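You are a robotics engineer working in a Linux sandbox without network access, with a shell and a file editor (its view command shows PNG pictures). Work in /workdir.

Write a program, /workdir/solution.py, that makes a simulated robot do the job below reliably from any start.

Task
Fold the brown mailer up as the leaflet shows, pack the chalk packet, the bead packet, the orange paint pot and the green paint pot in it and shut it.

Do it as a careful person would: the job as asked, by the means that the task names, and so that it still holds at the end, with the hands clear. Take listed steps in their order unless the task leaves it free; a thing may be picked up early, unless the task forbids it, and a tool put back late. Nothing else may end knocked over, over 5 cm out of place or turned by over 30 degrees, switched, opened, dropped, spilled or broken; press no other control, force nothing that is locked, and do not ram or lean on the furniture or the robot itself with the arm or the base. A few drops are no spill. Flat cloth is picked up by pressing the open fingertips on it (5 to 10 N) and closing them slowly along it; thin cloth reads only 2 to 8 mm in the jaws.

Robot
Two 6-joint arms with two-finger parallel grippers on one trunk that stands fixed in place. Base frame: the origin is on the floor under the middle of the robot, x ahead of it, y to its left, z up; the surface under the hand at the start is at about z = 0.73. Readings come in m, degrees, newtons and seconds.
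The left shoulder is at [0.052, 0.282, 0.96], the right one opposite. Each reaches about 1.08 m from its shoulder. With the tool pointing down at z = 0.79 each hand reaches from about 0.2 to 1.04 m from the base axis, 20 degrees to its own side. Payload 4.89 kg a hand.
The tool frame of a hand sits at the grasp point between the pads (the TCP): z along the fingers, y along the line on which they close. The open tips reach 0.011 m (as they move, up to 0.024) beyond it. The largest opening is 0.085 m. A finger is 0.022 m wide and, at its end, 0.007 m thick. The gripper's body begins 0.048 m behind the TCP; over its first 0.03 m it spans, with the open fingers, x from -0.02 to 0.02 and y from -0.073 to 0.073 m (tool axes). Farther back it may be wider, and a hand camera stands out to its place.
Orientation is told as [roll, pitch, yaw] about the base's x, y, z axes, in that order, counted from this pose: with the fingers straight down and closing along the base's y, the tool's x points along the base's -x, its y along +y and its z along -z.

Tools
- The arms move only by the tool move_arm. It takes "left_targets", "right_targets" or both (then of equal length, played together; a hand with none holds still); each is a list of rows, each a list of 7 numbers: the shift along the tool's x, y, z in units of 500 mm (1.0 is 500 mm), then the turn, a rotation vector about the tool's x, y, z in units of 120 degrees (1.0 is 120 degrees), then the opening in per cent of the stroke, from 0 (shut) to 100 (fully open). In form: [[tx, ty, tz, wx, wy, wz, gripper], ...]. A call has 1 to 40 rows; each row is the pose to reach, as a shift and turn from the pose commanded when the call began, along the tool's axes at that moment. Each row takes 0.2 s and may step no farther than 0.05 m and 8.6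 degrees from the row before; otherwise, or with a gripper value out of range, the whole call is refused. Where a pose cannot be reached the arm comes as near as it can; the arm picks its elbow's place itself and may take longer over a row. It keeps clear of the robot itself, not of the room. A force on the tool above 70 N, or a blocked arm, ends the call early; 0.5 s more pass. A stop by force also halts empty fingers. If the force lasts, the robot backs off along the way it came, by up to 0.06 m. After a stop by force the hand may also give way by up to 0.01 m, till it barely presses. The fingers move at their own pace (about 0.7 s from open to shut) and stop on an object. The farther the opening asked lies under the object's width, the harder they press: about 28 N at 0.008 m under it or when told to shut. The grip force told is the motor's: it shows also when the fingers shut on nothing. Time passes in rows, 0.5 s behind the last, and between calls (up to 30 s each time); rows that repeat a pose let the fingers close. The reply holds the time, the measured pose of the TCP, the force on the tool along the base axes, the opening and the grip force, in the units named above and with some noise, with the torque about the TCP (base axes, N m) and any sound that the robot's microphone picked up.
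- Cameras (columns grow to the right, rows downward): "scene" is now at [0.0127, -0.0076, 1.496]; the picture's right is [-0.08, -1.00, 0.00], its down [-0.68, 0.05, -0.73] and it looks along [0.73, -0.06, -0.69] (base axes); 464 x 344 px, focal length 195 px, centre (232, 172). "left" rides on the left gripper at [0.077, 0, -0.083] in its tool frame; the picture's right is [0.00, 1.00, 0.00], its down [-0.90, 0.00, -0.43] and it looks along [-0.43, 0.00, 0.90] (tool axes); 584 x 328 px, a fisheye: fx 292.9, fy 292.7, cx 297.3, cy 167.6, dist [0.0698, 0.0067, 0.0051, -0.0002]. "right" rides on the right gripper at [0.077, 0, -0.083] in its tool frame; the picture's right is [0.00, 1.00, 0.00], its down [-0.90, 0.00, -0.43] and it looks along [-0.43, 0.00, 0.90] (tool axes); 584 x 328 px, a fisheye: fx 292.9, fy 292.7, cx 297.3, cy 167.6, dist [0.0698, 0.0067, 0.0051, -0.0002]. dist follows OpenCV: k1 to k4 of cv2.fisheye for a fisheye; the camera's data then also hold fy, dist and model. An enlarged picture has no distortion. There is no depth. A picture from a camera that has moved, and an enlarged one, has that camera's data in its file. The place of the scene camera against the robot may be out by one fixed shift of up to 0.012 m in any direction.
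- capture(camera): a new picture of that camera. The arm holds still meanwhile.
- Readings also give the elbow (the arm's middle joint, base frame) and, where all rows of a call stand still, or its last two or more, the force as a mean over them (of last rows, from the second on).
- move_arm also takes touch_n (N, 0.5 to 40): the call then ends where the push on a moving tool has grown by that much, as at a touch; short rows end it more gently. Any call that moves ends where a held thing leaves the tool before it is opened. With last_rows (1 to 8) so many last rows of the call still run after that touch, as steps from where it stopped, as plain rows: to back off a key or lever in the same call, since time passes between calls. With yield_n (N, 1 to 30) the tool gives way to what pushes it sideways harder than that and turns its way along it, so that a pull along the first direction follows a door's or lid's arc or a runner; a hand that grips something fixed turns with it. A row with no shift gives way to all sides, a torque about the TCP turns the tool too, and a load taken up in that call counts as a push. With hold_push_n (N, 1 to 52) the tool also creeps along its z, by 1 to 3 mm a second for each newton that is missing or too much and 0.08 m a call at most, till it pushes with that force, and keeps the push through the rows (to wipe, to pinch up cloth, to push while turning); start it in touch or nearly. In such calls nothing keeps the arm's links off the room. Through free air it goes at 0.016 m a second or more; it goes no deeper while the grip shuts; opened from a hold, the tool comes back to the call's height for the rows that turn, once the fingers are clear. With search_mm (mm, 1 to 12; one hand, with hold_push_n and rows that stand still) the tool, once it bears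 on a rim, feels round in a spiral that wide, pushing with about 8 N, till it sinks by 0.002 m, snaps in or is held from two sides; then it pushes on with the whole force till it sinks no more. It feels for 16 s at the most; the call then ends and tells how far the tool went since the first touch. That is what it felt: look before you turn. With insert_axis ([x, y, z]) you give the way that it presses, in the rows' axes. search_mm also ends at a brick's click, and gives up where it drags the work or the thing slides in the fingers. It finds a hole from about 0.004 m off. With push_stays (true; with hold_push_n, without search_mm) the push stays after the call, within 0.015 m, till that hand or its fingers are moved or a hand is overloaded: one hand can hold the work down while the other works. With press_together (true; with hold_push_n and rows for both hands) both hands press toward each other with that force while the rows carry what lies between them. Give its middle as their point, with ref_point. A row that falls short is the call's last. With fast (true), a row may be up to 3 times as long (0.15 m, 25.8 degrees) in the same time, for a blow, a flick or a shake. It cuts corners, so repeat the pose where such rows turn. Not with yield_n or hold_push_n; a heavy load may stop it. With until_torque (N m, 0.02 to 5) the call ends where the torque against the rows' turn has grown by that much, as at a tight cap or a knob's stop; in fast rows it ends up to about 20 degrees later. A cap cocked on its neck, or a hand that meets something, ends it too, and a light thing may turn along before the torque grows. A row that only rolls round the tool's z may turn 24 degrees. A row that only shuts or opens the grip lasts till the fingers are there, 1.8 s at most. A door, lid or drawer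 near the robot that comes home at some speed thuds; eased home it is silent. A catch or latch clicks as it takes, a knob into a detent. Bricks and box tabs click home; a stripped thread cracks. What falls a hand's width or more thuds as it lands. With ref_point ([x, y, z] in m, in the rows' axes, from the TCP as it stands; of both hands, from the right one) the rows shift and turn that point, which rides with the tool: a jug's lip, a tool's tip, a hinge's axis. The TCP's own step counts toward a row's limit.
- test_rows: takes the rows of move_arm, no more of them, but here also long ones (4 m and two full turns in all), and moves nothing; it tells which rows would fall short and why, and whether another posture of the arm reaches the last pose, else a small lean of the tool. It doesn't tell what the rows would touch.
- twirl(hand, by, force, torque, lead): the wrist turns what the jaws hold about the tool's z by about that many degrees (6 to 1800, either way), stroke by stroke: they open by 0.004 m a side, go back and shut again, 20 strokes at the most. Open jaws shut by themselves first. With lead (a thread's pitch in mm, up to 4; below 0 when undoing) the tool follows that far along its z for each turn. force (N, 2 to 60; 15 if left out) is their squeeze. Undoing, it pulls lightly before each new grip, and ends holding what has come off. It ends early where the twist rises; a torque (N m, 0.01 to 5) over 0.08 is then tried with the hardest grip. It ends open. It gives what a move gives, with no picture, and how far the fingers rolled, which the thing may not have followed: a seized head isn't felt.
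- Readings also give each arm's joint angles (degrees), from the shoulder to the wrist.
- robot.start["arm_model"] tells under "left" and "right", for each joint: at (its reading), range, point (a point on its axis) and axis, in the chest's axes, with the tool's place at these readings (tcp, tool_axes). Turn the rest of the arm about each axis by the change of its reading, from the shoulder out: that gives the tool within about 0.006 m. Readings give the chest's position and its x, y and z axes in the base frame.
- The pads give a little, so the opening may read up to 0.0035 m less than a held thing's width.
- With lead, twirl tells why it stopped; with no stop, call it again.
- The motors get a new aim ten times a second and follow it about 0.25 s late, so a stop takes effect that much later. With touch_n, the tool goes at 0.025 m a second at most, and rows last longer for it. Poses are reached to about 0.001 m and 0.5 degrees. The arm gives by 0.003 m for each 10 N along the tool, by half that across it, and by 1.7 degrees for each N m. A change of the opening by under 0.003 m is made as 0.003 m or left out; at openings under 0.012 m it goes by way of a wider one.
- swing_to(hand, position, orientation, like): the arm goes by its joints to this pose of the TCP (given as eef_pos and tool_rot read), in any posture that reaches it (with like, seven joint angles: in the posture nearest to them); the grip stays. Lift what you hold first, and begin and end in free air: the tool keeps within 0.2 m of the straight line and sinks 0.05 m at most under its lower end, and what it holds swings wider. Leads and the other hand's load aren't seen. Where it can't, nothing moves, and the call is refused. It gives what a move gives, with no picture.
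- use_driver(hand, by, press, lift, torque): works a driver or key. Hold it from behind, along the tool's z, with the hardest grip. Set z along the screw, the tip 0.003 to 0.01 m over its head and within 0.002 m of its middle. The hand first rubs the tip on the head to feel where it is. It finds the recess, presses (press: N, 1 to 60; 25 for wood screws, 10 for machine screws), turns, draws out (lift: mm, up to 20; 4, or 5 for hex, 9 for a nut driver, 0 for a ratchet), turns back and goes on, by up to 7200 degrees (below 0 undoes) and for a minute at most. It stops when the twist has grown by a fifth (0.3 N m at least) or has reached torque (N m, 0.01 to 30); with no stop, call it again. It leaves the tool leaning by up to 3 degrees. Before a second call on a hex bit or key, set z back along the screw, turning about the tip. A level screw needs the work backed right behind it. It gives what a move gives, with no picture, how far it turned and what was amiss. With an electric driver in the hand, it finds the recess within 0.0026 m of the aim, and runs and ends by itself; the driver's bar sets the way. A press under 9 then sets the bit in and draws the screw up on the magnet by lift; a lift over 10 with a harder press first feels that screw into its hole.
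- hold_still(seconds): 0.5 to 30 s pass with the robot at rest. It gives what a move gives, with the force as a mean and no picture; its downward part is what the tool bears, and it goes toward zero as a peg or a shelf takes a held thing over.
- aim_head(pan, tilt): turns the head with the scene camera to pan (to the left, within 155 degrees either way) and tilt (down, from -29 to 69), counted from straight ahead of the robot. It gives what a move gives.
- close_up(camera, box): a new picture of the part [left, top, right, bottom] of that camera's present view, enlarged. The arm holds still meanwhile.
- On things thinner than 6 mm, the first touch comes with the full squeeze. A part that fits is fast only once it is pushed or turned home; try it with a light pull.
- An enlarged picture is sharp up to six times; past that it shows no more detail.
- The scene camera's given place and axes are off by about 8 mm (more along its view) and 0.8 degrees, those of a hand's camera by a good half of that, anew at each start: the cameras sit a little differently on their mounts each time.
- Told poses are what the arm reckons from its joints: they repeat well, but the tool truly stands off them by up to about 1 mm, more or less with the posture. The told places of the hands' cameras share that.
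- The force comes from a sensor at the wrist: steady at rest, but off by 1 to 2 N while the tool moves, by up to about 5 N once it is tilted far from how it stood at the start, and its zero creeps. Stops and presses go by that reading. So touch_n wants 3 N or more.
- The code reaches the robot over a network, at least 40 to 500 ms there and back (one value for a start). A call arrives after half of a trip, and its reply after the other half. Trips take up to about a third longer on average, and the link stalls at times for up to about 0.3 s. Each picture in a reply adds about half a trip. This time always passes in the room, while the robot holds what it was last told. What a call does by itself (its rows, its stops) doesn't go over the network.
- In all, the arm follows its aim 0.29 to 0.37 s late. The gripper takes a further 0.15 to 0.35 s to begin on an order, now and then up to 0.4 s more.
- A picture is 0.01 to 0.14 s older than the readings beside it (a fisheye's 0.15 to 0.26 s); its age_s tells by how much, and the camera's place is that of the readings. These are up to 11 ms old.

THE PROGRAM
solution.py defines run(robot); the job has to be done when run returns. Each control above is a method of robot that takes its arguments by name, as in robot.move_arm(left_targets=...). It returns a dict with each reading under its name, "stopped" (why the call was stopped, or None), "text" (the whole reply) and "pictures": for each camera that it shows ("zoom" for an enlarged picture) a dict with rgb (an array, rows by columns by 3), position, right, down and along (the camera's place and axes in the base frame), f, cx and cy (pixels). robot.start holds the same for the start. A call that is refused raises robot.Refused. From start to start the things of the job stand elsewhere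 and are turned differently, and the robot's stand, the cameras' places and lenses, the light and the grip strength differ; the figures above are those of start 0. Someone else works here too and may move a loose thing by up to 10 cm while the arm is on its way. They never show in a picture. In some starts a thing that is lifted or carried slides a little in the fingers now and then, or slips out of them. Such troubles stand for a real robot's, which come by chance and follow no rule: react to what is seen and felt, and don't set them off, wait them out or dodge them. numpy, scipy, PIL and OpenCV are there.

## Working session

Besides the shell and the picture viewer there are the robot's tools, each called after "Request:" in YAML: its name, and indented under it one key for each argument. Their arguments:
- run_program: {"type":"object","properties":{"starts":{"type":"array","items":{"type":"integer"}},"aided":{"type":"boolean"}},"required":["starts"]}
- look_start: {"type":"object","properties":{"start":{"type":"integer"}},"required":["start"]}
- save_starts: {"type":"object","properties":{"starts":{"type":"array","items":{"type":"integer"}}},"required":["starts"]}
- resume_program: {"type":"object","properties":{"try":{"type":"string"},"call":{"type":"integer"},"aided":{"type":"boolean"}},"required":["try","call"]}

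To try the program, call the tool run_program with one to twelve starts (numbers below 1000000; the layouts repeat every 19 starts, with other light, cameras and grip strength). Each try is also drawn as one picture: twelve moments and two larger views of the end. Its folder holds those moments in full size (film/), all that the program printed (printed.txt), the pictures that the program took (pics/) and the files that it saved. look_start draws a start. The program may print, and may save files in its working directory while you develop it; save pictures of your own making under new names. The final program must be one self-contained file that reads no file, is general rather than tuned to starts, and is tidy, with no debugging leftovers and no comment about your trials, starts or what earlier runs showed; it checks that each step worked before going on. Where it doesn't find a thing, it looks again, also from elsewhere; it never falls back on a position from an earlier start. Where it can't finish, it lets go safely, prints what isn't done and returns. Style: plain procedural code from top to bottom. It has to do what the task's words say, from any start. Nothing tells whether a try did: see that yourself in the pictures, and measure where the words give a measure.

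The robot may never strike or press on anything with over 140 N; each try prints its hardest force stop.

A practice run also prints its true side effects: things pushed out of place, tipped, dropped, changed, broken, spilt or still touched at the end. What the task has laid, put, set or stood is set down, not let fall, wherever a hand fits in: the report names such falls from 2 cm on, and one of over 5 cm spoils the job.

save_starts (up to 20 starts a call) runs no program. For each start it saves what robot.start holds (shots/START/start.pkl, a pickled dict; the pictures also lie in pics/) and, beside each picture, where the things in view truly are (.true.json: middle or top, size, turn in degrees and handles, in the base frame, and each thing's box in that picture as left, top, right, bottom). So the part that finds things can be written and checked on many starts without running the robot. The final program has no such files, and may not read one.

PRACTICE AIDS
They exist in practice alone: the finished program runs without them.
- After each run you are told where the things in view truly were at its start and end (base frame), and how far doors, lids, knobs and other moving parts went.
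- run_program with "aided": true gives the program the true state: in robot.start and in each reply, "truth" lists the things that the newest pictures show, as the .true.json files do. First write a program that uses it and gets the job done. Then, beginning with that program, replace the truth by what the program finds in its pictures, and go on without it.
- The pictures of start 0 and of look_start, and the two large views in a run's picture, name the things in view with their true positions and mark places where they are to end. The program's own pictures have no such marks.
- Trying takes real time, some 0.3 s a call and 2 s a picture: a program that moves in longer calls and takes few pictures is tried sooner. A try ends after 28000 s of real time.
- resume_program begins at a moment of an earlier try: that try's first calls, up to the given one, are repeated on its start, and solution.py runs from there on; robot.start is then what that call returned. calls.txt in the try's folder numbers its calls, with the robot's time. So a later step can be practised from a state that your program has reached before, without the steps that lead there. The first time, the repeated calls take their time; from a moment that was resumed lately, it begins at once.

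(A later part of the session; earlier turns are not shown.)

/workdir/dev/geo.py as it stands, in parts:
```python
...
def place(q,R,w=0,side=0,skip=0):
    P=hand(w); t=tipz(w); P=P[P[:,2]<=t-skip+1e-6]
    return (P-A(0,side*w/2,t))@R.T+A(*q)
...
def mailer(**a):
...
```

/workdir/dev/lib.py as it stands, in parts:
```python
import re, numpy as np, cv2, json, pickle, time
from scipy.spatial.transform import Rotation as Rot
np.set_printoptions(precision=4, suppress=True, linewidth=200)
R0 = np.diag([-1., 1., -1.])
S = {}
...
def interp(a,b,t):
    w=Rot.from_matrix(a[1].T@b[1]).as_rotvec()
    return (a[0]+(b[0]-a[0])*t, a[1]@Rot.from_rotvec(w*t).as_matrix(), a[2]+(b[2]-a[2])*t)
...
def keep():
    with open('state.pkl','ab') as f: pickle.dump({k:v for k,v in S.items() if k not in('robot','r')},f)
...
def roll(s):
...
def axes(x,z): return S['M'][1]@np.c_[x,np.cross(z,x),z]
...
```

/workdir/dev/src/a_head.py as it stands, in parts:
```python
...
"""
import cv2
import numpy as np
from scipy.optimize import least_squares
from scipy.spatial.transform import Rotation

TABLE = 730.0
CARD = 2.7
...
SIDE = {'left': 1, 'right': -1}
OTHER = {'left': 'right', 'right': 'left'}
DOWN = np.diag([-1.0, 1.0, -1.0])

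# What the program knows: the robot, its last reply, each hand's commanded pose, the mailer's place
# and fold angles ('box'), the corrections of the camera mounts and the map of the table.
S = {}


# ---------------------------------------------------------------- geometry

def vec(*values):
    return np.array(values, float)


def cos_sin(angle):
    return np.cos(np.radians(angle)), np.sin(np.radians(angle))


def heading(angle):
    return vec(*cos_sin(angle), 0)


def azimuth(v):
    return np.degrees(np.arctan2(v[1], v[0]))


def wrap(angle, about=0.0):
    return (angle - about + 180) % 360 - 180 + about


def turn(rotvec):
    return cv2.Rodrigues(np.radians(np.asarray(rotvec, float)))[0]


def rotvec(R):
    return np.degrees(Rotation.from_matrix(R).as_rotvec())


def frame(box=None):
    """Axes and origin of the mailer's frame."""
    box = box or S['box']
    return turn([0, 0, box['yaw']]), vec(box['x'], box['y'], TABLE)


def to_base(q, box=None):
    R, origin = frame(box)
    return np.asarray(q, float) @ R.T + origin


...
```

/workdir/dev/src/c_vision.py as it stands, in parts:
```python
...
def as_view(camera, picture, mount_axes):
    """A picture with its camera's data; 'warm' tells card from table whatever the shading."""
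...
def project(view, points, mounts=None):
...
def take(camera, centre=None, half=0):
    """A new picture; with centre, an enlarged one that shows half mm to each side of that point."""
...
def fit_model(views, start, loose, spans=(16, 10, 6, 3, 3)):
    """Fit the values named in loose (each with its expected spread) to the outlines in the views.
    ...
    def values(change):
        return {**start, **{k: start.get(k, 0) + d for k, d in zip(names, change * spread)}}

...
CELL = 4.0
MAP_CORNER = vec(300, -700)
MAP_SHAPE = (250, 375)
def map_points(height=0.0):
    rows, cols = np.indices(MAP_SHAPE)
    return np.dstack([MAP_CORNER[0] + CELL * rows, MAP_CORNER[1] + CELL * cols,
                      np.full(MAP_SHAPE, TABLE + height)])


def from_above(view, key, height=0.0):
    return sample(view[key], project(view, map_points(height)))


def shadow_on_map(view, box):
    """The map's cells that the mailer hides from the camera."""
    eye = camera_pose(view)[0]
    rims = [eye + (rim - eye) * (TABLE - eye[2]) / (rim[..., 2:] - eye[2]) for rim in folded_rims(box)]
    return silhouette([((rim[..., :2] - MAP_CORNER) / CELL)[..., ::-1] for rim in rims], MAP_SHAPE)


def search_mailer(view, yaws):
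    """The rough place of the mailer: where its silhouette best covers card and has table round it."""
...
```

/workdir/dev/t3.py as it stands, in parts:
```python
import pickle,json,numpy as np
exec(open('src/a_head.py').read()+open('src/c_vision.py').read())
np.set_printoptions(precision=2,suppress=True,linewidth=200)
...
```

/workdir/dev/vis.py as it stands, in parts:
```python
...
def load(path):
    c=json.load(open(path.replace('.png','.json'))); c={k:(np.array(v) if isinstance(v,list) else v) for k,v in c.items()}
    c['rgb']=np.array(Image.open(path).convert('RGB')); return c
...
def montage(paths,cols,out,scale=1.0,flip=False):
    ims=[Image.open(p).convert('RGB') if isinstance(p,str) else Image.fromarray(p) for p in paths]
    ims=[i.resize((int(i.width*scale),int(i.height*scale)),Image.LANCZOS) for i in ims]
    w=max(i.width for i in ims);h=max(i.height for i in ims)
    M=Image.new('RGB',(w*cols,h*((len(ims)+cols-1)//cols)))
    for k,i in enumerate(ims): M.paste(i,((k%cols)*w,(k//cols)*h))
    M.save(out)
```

```bash
cd /workdir/dev/src; python - <<'E'
s=open('a_head.py').read()
s=s.replace('import cv2\n','import re\n\nimport cv2\n')
s=s.replace('''DOWN = np.diag([-1.0, 1.0, -1.0])
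''','''DOWN = np.diag([-1.0, 1.0, -1.0])
WRIST = 242.0
REACH = 918.0
PARK = {'left': (450, 520, 1020), 'right': (420, -340, 1020)}

# For each of the goods: its size (the length is 0 for a pot), its colour's hue, the hue's spread and
# the least saturation, and its place in the mailer.
GOODS = {
    'orange paint pot': dict(size=(35, 0, 24), colour=(22, 9, 0.52), place=(-9, 0)),
    'green paint pot': dict(size=(35, 0, 24), colour=(108, 30, 0.3), place=(31, 0)),
    'chalk packet': dict(size=(40, 86, 20), colour=(218, 18, 0.33), place=(8, 48)),
    'bead packet': dict(size=(40, 62, 22), colour=(338, 24, 0.16), place=(8, -48))}
''')
s=s.replace('''# ---------------------------------------------------------------- geometry
''','''class Failed(Exception):
    """A step did not do what it should."""


def check(condition, complaint):
    if not condition:
        raise Failed(complaint)


# ---------------------------------------------------------------- geometry
''')
open('a_head.py','w').write(s)
E
cat > b_motion.py <<'E'

# ---------------------------------------------------------------- poses: (position, axes, opening)

def attitude(camera, lean=0.0, toward=0.0):
    """Tool axes with the hand's camera toward one azimuth and the hand leaning toward another."""
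    return turn(lean * heading(toward + 90)) @ turn([0, 0, camera - 180]) @ DOWN


def leaning(camera, lean):
    return attitude(camera, np.hypot(lean[0], lean[1]), azimuth(lean))


def tip_length(opening):
    return np.interp(opening, [0, 21, 42.5, 64, 85], [24, 23.8, 21.8, 17.6, 11])


def tip(q, R, opening=0.0, finger=0, box=None):
    """The pose that has the fingers' end, or that of one finger, at q; q and R in the mailer's frame."""
    R = frame(box)[0] @ R
    return to_base(q, box) - R @ vec(0, finger * opening / 2, tip_length(opening)), R, opening


def against(q, normal, R, gap=0.0):
    """The pose that has the shut fingers' end against the card at q."""
    return tip(q + normal * (CARD / 2 + 7 * abs(R[:, 1] @ normal) + 10 * abs(R[:, 0] @ normal) + gap), R)


def shifted(pose, shift):
    return pose[0] + shift, pose[1], pose[2]


def backed(pose, distance):
    return shifted(pose, -distance * pose[1][:, 2])


def opened(pose, opening):
    return pose[0], pose[1], opening


def wrist(pose):
    return backed(pose, WRIST)[0]


def middle_roll(hand, pose):
    """The azimuth of the hand's camera with the arm's last joint in the middle of its range."""
    arm = wrist(pose) - S['shoulders'][hand]
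    return 180 + azimuth(arm) + SIDE[hand] * np.degrees(np.arcsin(133 / max(np.hypot(*arm[:2]), 133)))


def as_numbers(hand, pose):
    """Position, lean, roll and opening; mixing these keeps the last joint within its range."""
    position, R, opening = pose
    lean = np.degrees(np.arccos(np.clip(-R[2, 2], -1, 1))) * heading(azimuth(-R[:, 2]))
    camera = azimuth((leaning(180, lean) @ DOWN).T @ R[:, 0])
    return vec(*position, *lean[:2], wrap(camera, middle_roll(hand, pose)), opening)


def as_pose(numbers):
    return numbers[:3], leaning(numbers[5], numbers[3:5]), numbers[6]


def ease(hand, pose):
    """How far a pose lies within the arm's reach (mm) and its last joint's range (degrees)."""
    return min(REACH - np.linalg.norm(wrist(pose) - S['shoulders'][hand]),
               165 - abs(as_numbers(hand, pose)[5] - middle_roll(hand, pose)))


# ---------------------------------------------------------------- moving

def call(name, **arguments):
    reply = getattr(S['robot'], name)(**arguments)
    if 'left_eef_pos' in reply:
        S['reply'] = reply
    S['clicks'] += reply.get('heard', '').count('click')
    return reply


def measured(hand):
    turned = Rotation.from_euler('xyz', S['reply'][hand + '_tool_rot'], degrees=True).as_matrix()
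    return 1000 * vec(*S['reply'][hand + '_eef_pos']), turned @ DOWN


def width(hand):
    return 1000 * S['reply'][hand + '_gripper_width']


def force(hand):
    """The push on the tool, along the mailer's axes."""
    return (vec(*S['reply'][hand + '_wrist_force']) - S['zero'][hand]) @ frame()[0]


def tip_height(hand):
    position, R = measured(hand)
    return (position + R[:, 2] * tip_length(S['pose'][hand][2]))[2] - TABLE


def adopt_measured(hand):
    S['pose'][hand] = (*measured(hand), S['pose'][hand][2])


def cut_into_rows(ways, speed, spin):
    """For each row, the number of the pose that it heads for and each hand's pose."""
    rows = []
    last = {hand: as_numbers(hand, S['pose'][hand]) for hand in ways}
    for leg in range(max(map(len, ways.values()))):
        steps = {hand: as_numbers(hand, way[min(leg, len(way) - 1)]) - last[hand] for hand, way in ways.items()}
        seconds = max(max(np.linalg.norm(step[:3]) / speed, (np.hypot(*step[3:5]) + abs(step[5])) / spin)
                      for step in steps.values())
        count = int(seconds / 0.2 - 0.01) + 1
        rows += [(leg, {hand: as_pose(last[hand] + steps[hand] * (k + 1) / count) for hand in ways})
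                 for k in range(count)]
        last = {hand: last[hand] + steps[hand] for hand in ways}
    return rows


def target_row(hand, pose):
    position, R, _ = S['pose'][hand]
    return [*map(float, (pose[0] - position) @ R / 500), *map(float, rotvec(R.T @ pose[1]) / 120),
            float(np.clip(pose[2] / 0.85, 0, 100))]


def move(speed=240, spin=42, hold=0, touch=None, **ways):
    """Take the named hands through their poses in step, then stand still for hold seconds.

    With touch (N) the one straight move ends at a touch. Tells whether it did.
    """
    ways = {hand: way if isinstance(way, list) else [way] for hand, way in ways.items()}
    rows = cut_into_rows(ways, speed, spin)
    rows += rows[-1:] * round(hold * 5)
    while rows:
        batch, rows, before = rows[:40], rows[40:], dict(S['pose'])
        targets = {hand + '_targets': [target_row(hand, poses[hand]) for _, poses in batch] for hand in ways}
        reply = call('move_arm', **targets, **({'touch_n': touch} if touch else {}))
        S['pose'].update(batch[-1][1])
        stop = reply['stopped'] or ''
        for hand in SIDE:
            if stop or any(key.startswith(hand + ' hand out of reach') for key in reply):
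                adopt_measured(hand)
        if 'left the tool' in stop:
            leg = batch[min(int(re.search(r'\d+', stop).group()), len(batch)) - 1][0]
            rest = {hand: way[min(leg, len(way) - 1):] for hand, way in ways.items()}
            return move(speed, spin, hold, touch, **{**before, **rest})
        if stop:
            check('as much as was asked' in stop, 'the arm was stopped: ' + stop)
            for hand in ways:
                start, line = before[hand][0], batch[-1][1][hand][0] - before[hand][0]
                share = (S['pose'][hand][0] - start) @ line / max(line @ line, 1e-6)
                S['pose'][hand] = shifted(before[hand], share * line)
            return True
    return False


def approach(speed=240, **ways):
    """Move through free air, then take the readings as the hands' poses and as the forces' zero."""
    move(speed, hold=0.4, **ways)
    for hand in ways:
        adopt_measured(hand)
        S['zero'][hand] = vec(*S['reply'][hand + '_wrist_force'])


def set_opening(hand, opening, seconds=1.0):
    move(hold=seconds, **{hand: opened(S['pose'][hand], opening)})


def overhead(pose, height=200):
    return shifted(pose, vec(0, 0, max(0, TABLE + height - pose[0][2])))


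def park(*hands):
    move(**{hand: [overhead(S['pose'][hand], 250), (vec(*PARK[hand]), DOWN, S['pose'][hand][2])] for hand in hands})


def press(hand, newtons):
    """Bear down with that force. The arm gives outward as it presses, so it is drawn in as well."""
    for _ in range(3):
        lack = newtons - force(hand)[2]
        if abs(lack) > 2.5:
            move(30, hold=0.4, **{hand: shifted(S['pose'][hand], vec(-lack / 6, 0, -lack / 2.1))})


def pin(hand, q, R, newtons):
    """Hold the mailer's floor down at q with shut fingers."""
    if S['pinned'] != (hand, q):
        unpin()
        above = tip((*q, 17), R)
        approach(**{hand: [overhead(S['pose'][hand], 160), overhead(backed(above, 100), 160), backed(above, 100), above]})
        check(move(touch=5, **{hand: tip((*q, -3), R)}), 'no floor under the finger')
        S['pinned'] = (hand, q)
    press(hand, newtons)


def unpin():
    if S['pinned']:
        hand, S['pinned'] = S['pinned'][0], None
        free = shifted((*measured(hand), 0), vec(0, 0, 5))
        move(50, **{hand: free})
        move(**{hand: backed(free, 110)})

E
cat >> c_vision.py <<'E'
def locate_mailer(views, loose):
    """Fit the mailer's place and the named folds to the views; gives it and the share of it that was seen."""
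    fitted, _, share = fit_model(views, {**S['box'], **S['mounts']}, dict(x=10, y=10, yaw=3, **loose))
    return {key: value for key, value in fitted.items() if key not in S['mounts']}, share


def look(**loose):
    """See where the mailer stands now, and how the folds named in loose (with their spread) stand."""
    before = S['box']
    for attempt in range(3):
        box, share = locate_mailer([take('scene', to_base((40, 0, 30)), 330)], {**S['loose'], **loose})
        if share > 0.4:
            break
        if attempt:
            let_go()
        S['box'] = search_mailer(take('scene'), np.arange(-45, 46, 5) + before['yaw'])
    check(share > 0.3, 'the mailer is not to be seen')
    S['box'] = box
    return np.hypot(box['x'] - before['x'], box['y'] - before['y']) + 2 * abs(box['yaw'] - before['yaw'])


def looking_at(hand, point, camera, distance):
    """A pose from which the hand's camera has the point in the middle of its picture."""
    R = attitude(camera, 12, azimuth(S['shoulders'][hand] - point))
    return point - R @ vec(48 - 0.42 * distance, 0, distance), R, 0


def map_table():
    """Find the table's front edge, and for each cell of the map the distance to the nearest other thing."""
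    view = take('scene')
    rgb, hidden = from_above(view, 'rgb'), cv2.dilate(shadow_on_map(view, S['box']), np.ones((9, 9), np.uint8))
    beside = (cv2.dilate(hidden, np.ones((25, 25), np.uint8)) > hidden) & (map_points()[..., 0] > S['box']['x'])
    ratio = np.log((np.nan_to_num(rgb) + 5) / (np.nanmedian(rgb[beside], 0) + 5))
    bare = (np.ptp(ratio, axis=2) < 0.2) & (ratio.mean(2) > -0.6) & (ratio.mean(2) < 0.3)
    labels = cv2.connectedComponents(cv2.morphologyEx(bare.astype(np.uint8), cv2.MORPH_OPEN, np.ones((3, 3))))[1]
    table = labels == np.bincount(labels[beside & (labels > 0)]).argmax()
    cols = np.array([c for c in range(70, 310) if table[:, c].any() and not hidden[table[:, c].argmax() - 2, c]])
    front = map_points()[table.argmax(0)[cols], cols]
    slope, offset = theilslopes(front[:, 0], front[:, 1], method='joint')[:2]
    S['edge'] = (slope, offset)
    things = ~table & (hidden == 0) & (from_edge(map_points()) > 20)
    things = cv2.morphologyEx(things.astype(np.uint8), cv2.MORPH_OPEN, np.ones((3, 3)))
    S['clearance'] = CELL * cv2.distanceTransform(1 - things, cv2.DIST_L2, 5)


def from_edge(points):
    return points[..., 0] - np.polyval(S['edge'], points[..., 1])


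def clearance(points):
    cells = np.clip(np.round((points[..., :2] - MAP_CORNER) / CELL).astype(int), 0, vec(*MAP_SHAPE).astype(int) - 1)
    return S['clearance'][cells[..., 0], cells[..., 1]]


def survey():
    """Find the flat blank, and correct the three cameras' mounts by looking at it from several sides."""
    park('left', 'right')
    call('aim_head', pan=7, tilt=45)
    S['mounts'], S['whole'] = {}, take('scene')
    S['box'] = search_mailer(S['whole'], range(-135, 225, 5))
    centre = to_base((80, 0, 0))
    views = []
    for hand, offsets in (('right', (-50, 50)), ('left', (-70, 0, 70))):
        for offset in offsets:
            approach(**{hand: looking_at(hand, centre, azimuth(S['shoulders'][hand] - centre) + offset, 300)})
            views.append(take(hand))
        park(hand)
    views.append(take('scene', centre, 330))
    rough = locate_mailer(views[-1:], {})[0]
    S['box'] = search_mailer(views[3], rough['yaw'] + vec(-3, 0, 3))
    S['box'] = locate_mailer(views[:-1], {})[0]
    loose = {(camera, k): (12 if k < 3 else 1) if camera == 'scene' else (4 if k < 3 else 0.5)
             for camera in ('scene', 'left', 'right') for k in range(6)}
    start = {**S['box'], ('scene', 0): S['box']['x'] - rough['x'], ('scene', 1): S['box']['y'] - rough['y']}
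    fitted = fit_model(views, start, dict(x=10, y=10, yaw=3) | loose, (12, 8, 5, 3, 3))[0]
    S['box'], S['mounts'] = {key: fitted[key] for key in S['box']}, {key: fitted[key] for key in loose}
    for view in views:
        check(fit_model([view], fitted, dict(x=0.1), (3,))[2] > 0.3, 'the pictures of the blank do not agree')
    map_table()


def goods_corners(name, place):
    """Corners of one of the goods at place: x, y, yaw of its length and the height of its foot."""
    across, length, height = GOODS[name]['size']
    ring = [vec(u * length, v * across, 0) / 2 for u in (-1, 1) for v in (-1, 1)] if length else \
        [across / 2 * heading(angle) for angle in range(0, 360, 15)]
    corners = np.vstack([ring, ring + vec(0, 0, height)])
    return corners @ turn([0, 0, place[2]]).T + vec(place[0], place[1], TABLE + place[3])


def colour_patches(view, name, foot):
    """The patches of that thing's colour over the table: their outlines and where they lie."""
    hue, spread, least = GOODS[name]['colour']
    hsv = cv2.cvtColor(cv2.GaussianBlur(view['rgb'], (0, 0), 0.7) / 255, cv2.COLOR_RGB2HSV)
    mask = (np.abs(wrap(hsv[..., 0] - hue)) < spread) & (hsv[..., 1] > least) & (hsv[..., 2] > 0.13)
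    mask = cv2.morphologyEx(mask.astype(np.uint8), cv2.MORPH_CLOSE, np.ones((5, 5)))
    points = map_points(foot + GOODS[name]['size'][2] / 2).reshape(-1, 3)
    pixels = project(view, points)
    patches = []
    for outline in cv2.findContours(mask, cv2.RETR_EXTERNAL, cv2.CHAIN_APPROX_NONE)[0]:
        hull = cv2.convexHull(outline)
        moments = cv2.moments(hull)
        if moments['m00'] > 60:
            point = points[np.linalg.norm(pixels - vec(moments['m10'], moments['m01']) / moments['m00'], axis=1).argmin()]
            if from_edge(point) > 5:
                patches.append((hull[:, 0].astype(float), point))
    return patches


def locate_goods(view, name, foot=4.0):
    """Where the view shows that thing whole (x, y, yaw, foot), or None."""
    directions = np.array([cos_sin(angle) for angle in range(0, 360, 15)]).T
    best = (0.07, None)
    for hull, point in colour_patches(view, name, foot):
        extent = (hull @ directions).max(0)
        size = (extent + np.roll(extent, 12)).min()

        def misses(values):
            shape = (project(view, goods_corners(name, (*values[:3], foot))) @ directions).max(0) - extent
            return np.append(shape - np.clip(np.median(shape), -1.5, 2), 0.001 * values[2])

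        for yaw in (0, 60, 120) if GOODS[name]['size'][1] else (0,):
            fit = least_squares(misses, [point[0], point[1], yaw], loss='soft_l1')
            miss = np.sqrt(np.mean(fit.fun ** 2)) / size
            if miss < best[0]:
                best = (miss, vec(*fit.x, foot))
    return best[1]

E
sed -i 's/^from scipy.spatial.transform import Rotation/from scipy.spatial.transform import Rotation\nfrom scipy.stats import theilslopes/' a_head.py
cd ..; cat > t4.py <<'E'
import pickle,json,numpy as np,time,scipy
print(scipy.__version__); import sys; print(sys.version)
exec(''.join(open('src/'+f).read() for f in ('a_head.py','b_motion.py','c_vision.py')))
import vis
np.set_printoptions(precision=1,suppress=True,linewidth=200)
ims=[]; keep={}
for n in range(19):
    s=pickle.load(open(f'../shots/{n}/start.pkl','rb')); S['mounts']={}
    t=json.load(open(f'../shots/{n}/pics/000_scene.true.json')); t={x['name']:x for x in (t if isinstance(t,list) else t['things'])}
    m=t['brown mailer']; v=as_view('scene',s['pictures']['scene'],np.eye(3)); take=lambda *a: v
    S['box']=dict(x=m['centre'][0]*1000,y=m['centre'][1]*1000,yaw=m['yaw']+90); T=dict(S['box']); S['box']=search_mailer(v,[T['yaw']]); b=locate_mailer([v],{})[0]
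    S['mounts']={('scene',0):T['x']-b['x'],('scene',1):T['y']-b['y']}; S['box']=T
    map_table(); keep[n]=(T,S['edge'],S['clearance'])
    im=np.nan_to_num(from_above(v,'rgb')).astype(np.uint8); im[S['clearance']==0,0]=255; im[abs(from_edge(map_points()))<3]=(0,0,255); ims.append(im[::-1,::-1].copy())
    v=as_view('right',s['pictures']['right'],np.eye(3)); t0=time.time(); o=[]
    for g in GOODS:
        p=locate_goods(v,g); o.append(None if p is None else np.r_[p[:2]-1000*vec(*t[g]['centre'][:2]),wrap(2*(p[2]-t[g]['yaw']-90))/2*('packet' in g)])
    print(n,vec(*S['edge']),*o,round(time.time()-t0,1))
vis.montage(ims,5,'/tmp/lay.png',0.85); pickle.dump(keep,open('/tmp/maps.pkl','wb'))
E
python t4.py
```

```text
1.16.1
3.13.15 (main, Aug  5 2026, 12:25:43) [GCC 15.3.0]
0 [  0.  617.8] [-0.9 -5.8 -0. ] None [-0.6 -6.1  0.5] [-1.4 -6.4  2.4] 0.1
1 [ -0.  520.9] [-1.6  2.1 -0. ] [-2.2  2.7 -0. ] [-2.8  0.   0.2] [-4.2 -0.4  0.7] 0.1
2 [  0. 568.] [ 3.3 -3.9  0. ] None [ 1.9 -3.4  1. ] [ 1.2 -3.2 -1.9] 0.1
3 [  0. 468.] None [2.7 6.  0. ] [ 3.2  6.9 -0.4] [ 1.2  5.2 -0.7] 0.1
4 [  0. 620.] [14.1  4.   0. ] [16.2  1.5 -0. ] [14.9  4.2  0.1] [17.   2.7  0.5] 0.1
5 [  0. 520.] [ 4.7  4.  -0. ] [4.8 0.7 0. ] [ 7.4  1.9 -0.6] [ 7.4 -0.4 -0.6] 0.1
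6 [ -0.  566.9] [2.2 0.  0. ] [ 1.6 -0.4  0. ] [2.5 0.6 0.3] [ 1.3 -0.1 -0.1] 0.1
7 [ -0.  564.7] None [ 7.6 -2.5  0. ] None [ 3.9 -6.4 -1. ] 0.1
8 [  0.  665.4] [ 4.9  4.9 -0. ] [ 3.7  6.2 -0. ] [ 3.7  3.5 -1.6] [ 1.4  3.7 -0.8] 0.1
9 [  0. 520.] [ 1.5  2.7 -0. ] [ 2.5  1.8 -0. ] [1.2 1.6 0.5] [1.  1.3 1.5] 0.1
10 [ -0.  569.3] [ 3.7 13.  -0. ] [ 2.6 11.9  0. ] [ 4.5 10.4  0.5] [ 1.7  8.3 -0.1] 0.1
11 [  0. 516.] [ 4.6 -2.  -0. ] [ 5.  -1.8 -0. ] [ 4.8 -1.9 -0. ] [ 4.2 -2.3  1.1] 0.1
12 [  0. 568.] [-2.7  5.3  0. ] [-0.8  4.9  0. ] [-0.3  6.  -0.4] None 0.1
13 [  0. 516.] [5.1 0.7 0. ] [5.3 0.4 0. ] [ 4.6 -0.9  0.1] [ 3.9 -1.2 -0.7] 0.1
14 [  0. 616.] None [ 9.2  7.2 -0. ] [11.6  1.  -0.6] [ 8.1  2.2 -0.3] 0.1
15 [  0. 568.] None [14.   4.8 -0. ] [11.9  0.8  0.3] [ 9.6  0.1 -1. ] 0.1
16 [  0. 576.] [8.5 3.1 0. ] [10.3  5.6  0. ] [ 6.   3.8 -0.7] [ 6.6  6.7 -0.2] 0.1
17 [  0. 520.] [-3.8 -4.3  0. ] [-3.5 -3.8  0. ] [-2.8 -3.9 -0.2] [-3.7 -4.3 -0.1] 0.1
18 [  0. 660.] None [ 1.7  0.2 -0. ] [ 3.3 -2.6 -0.3] None 0.1
```

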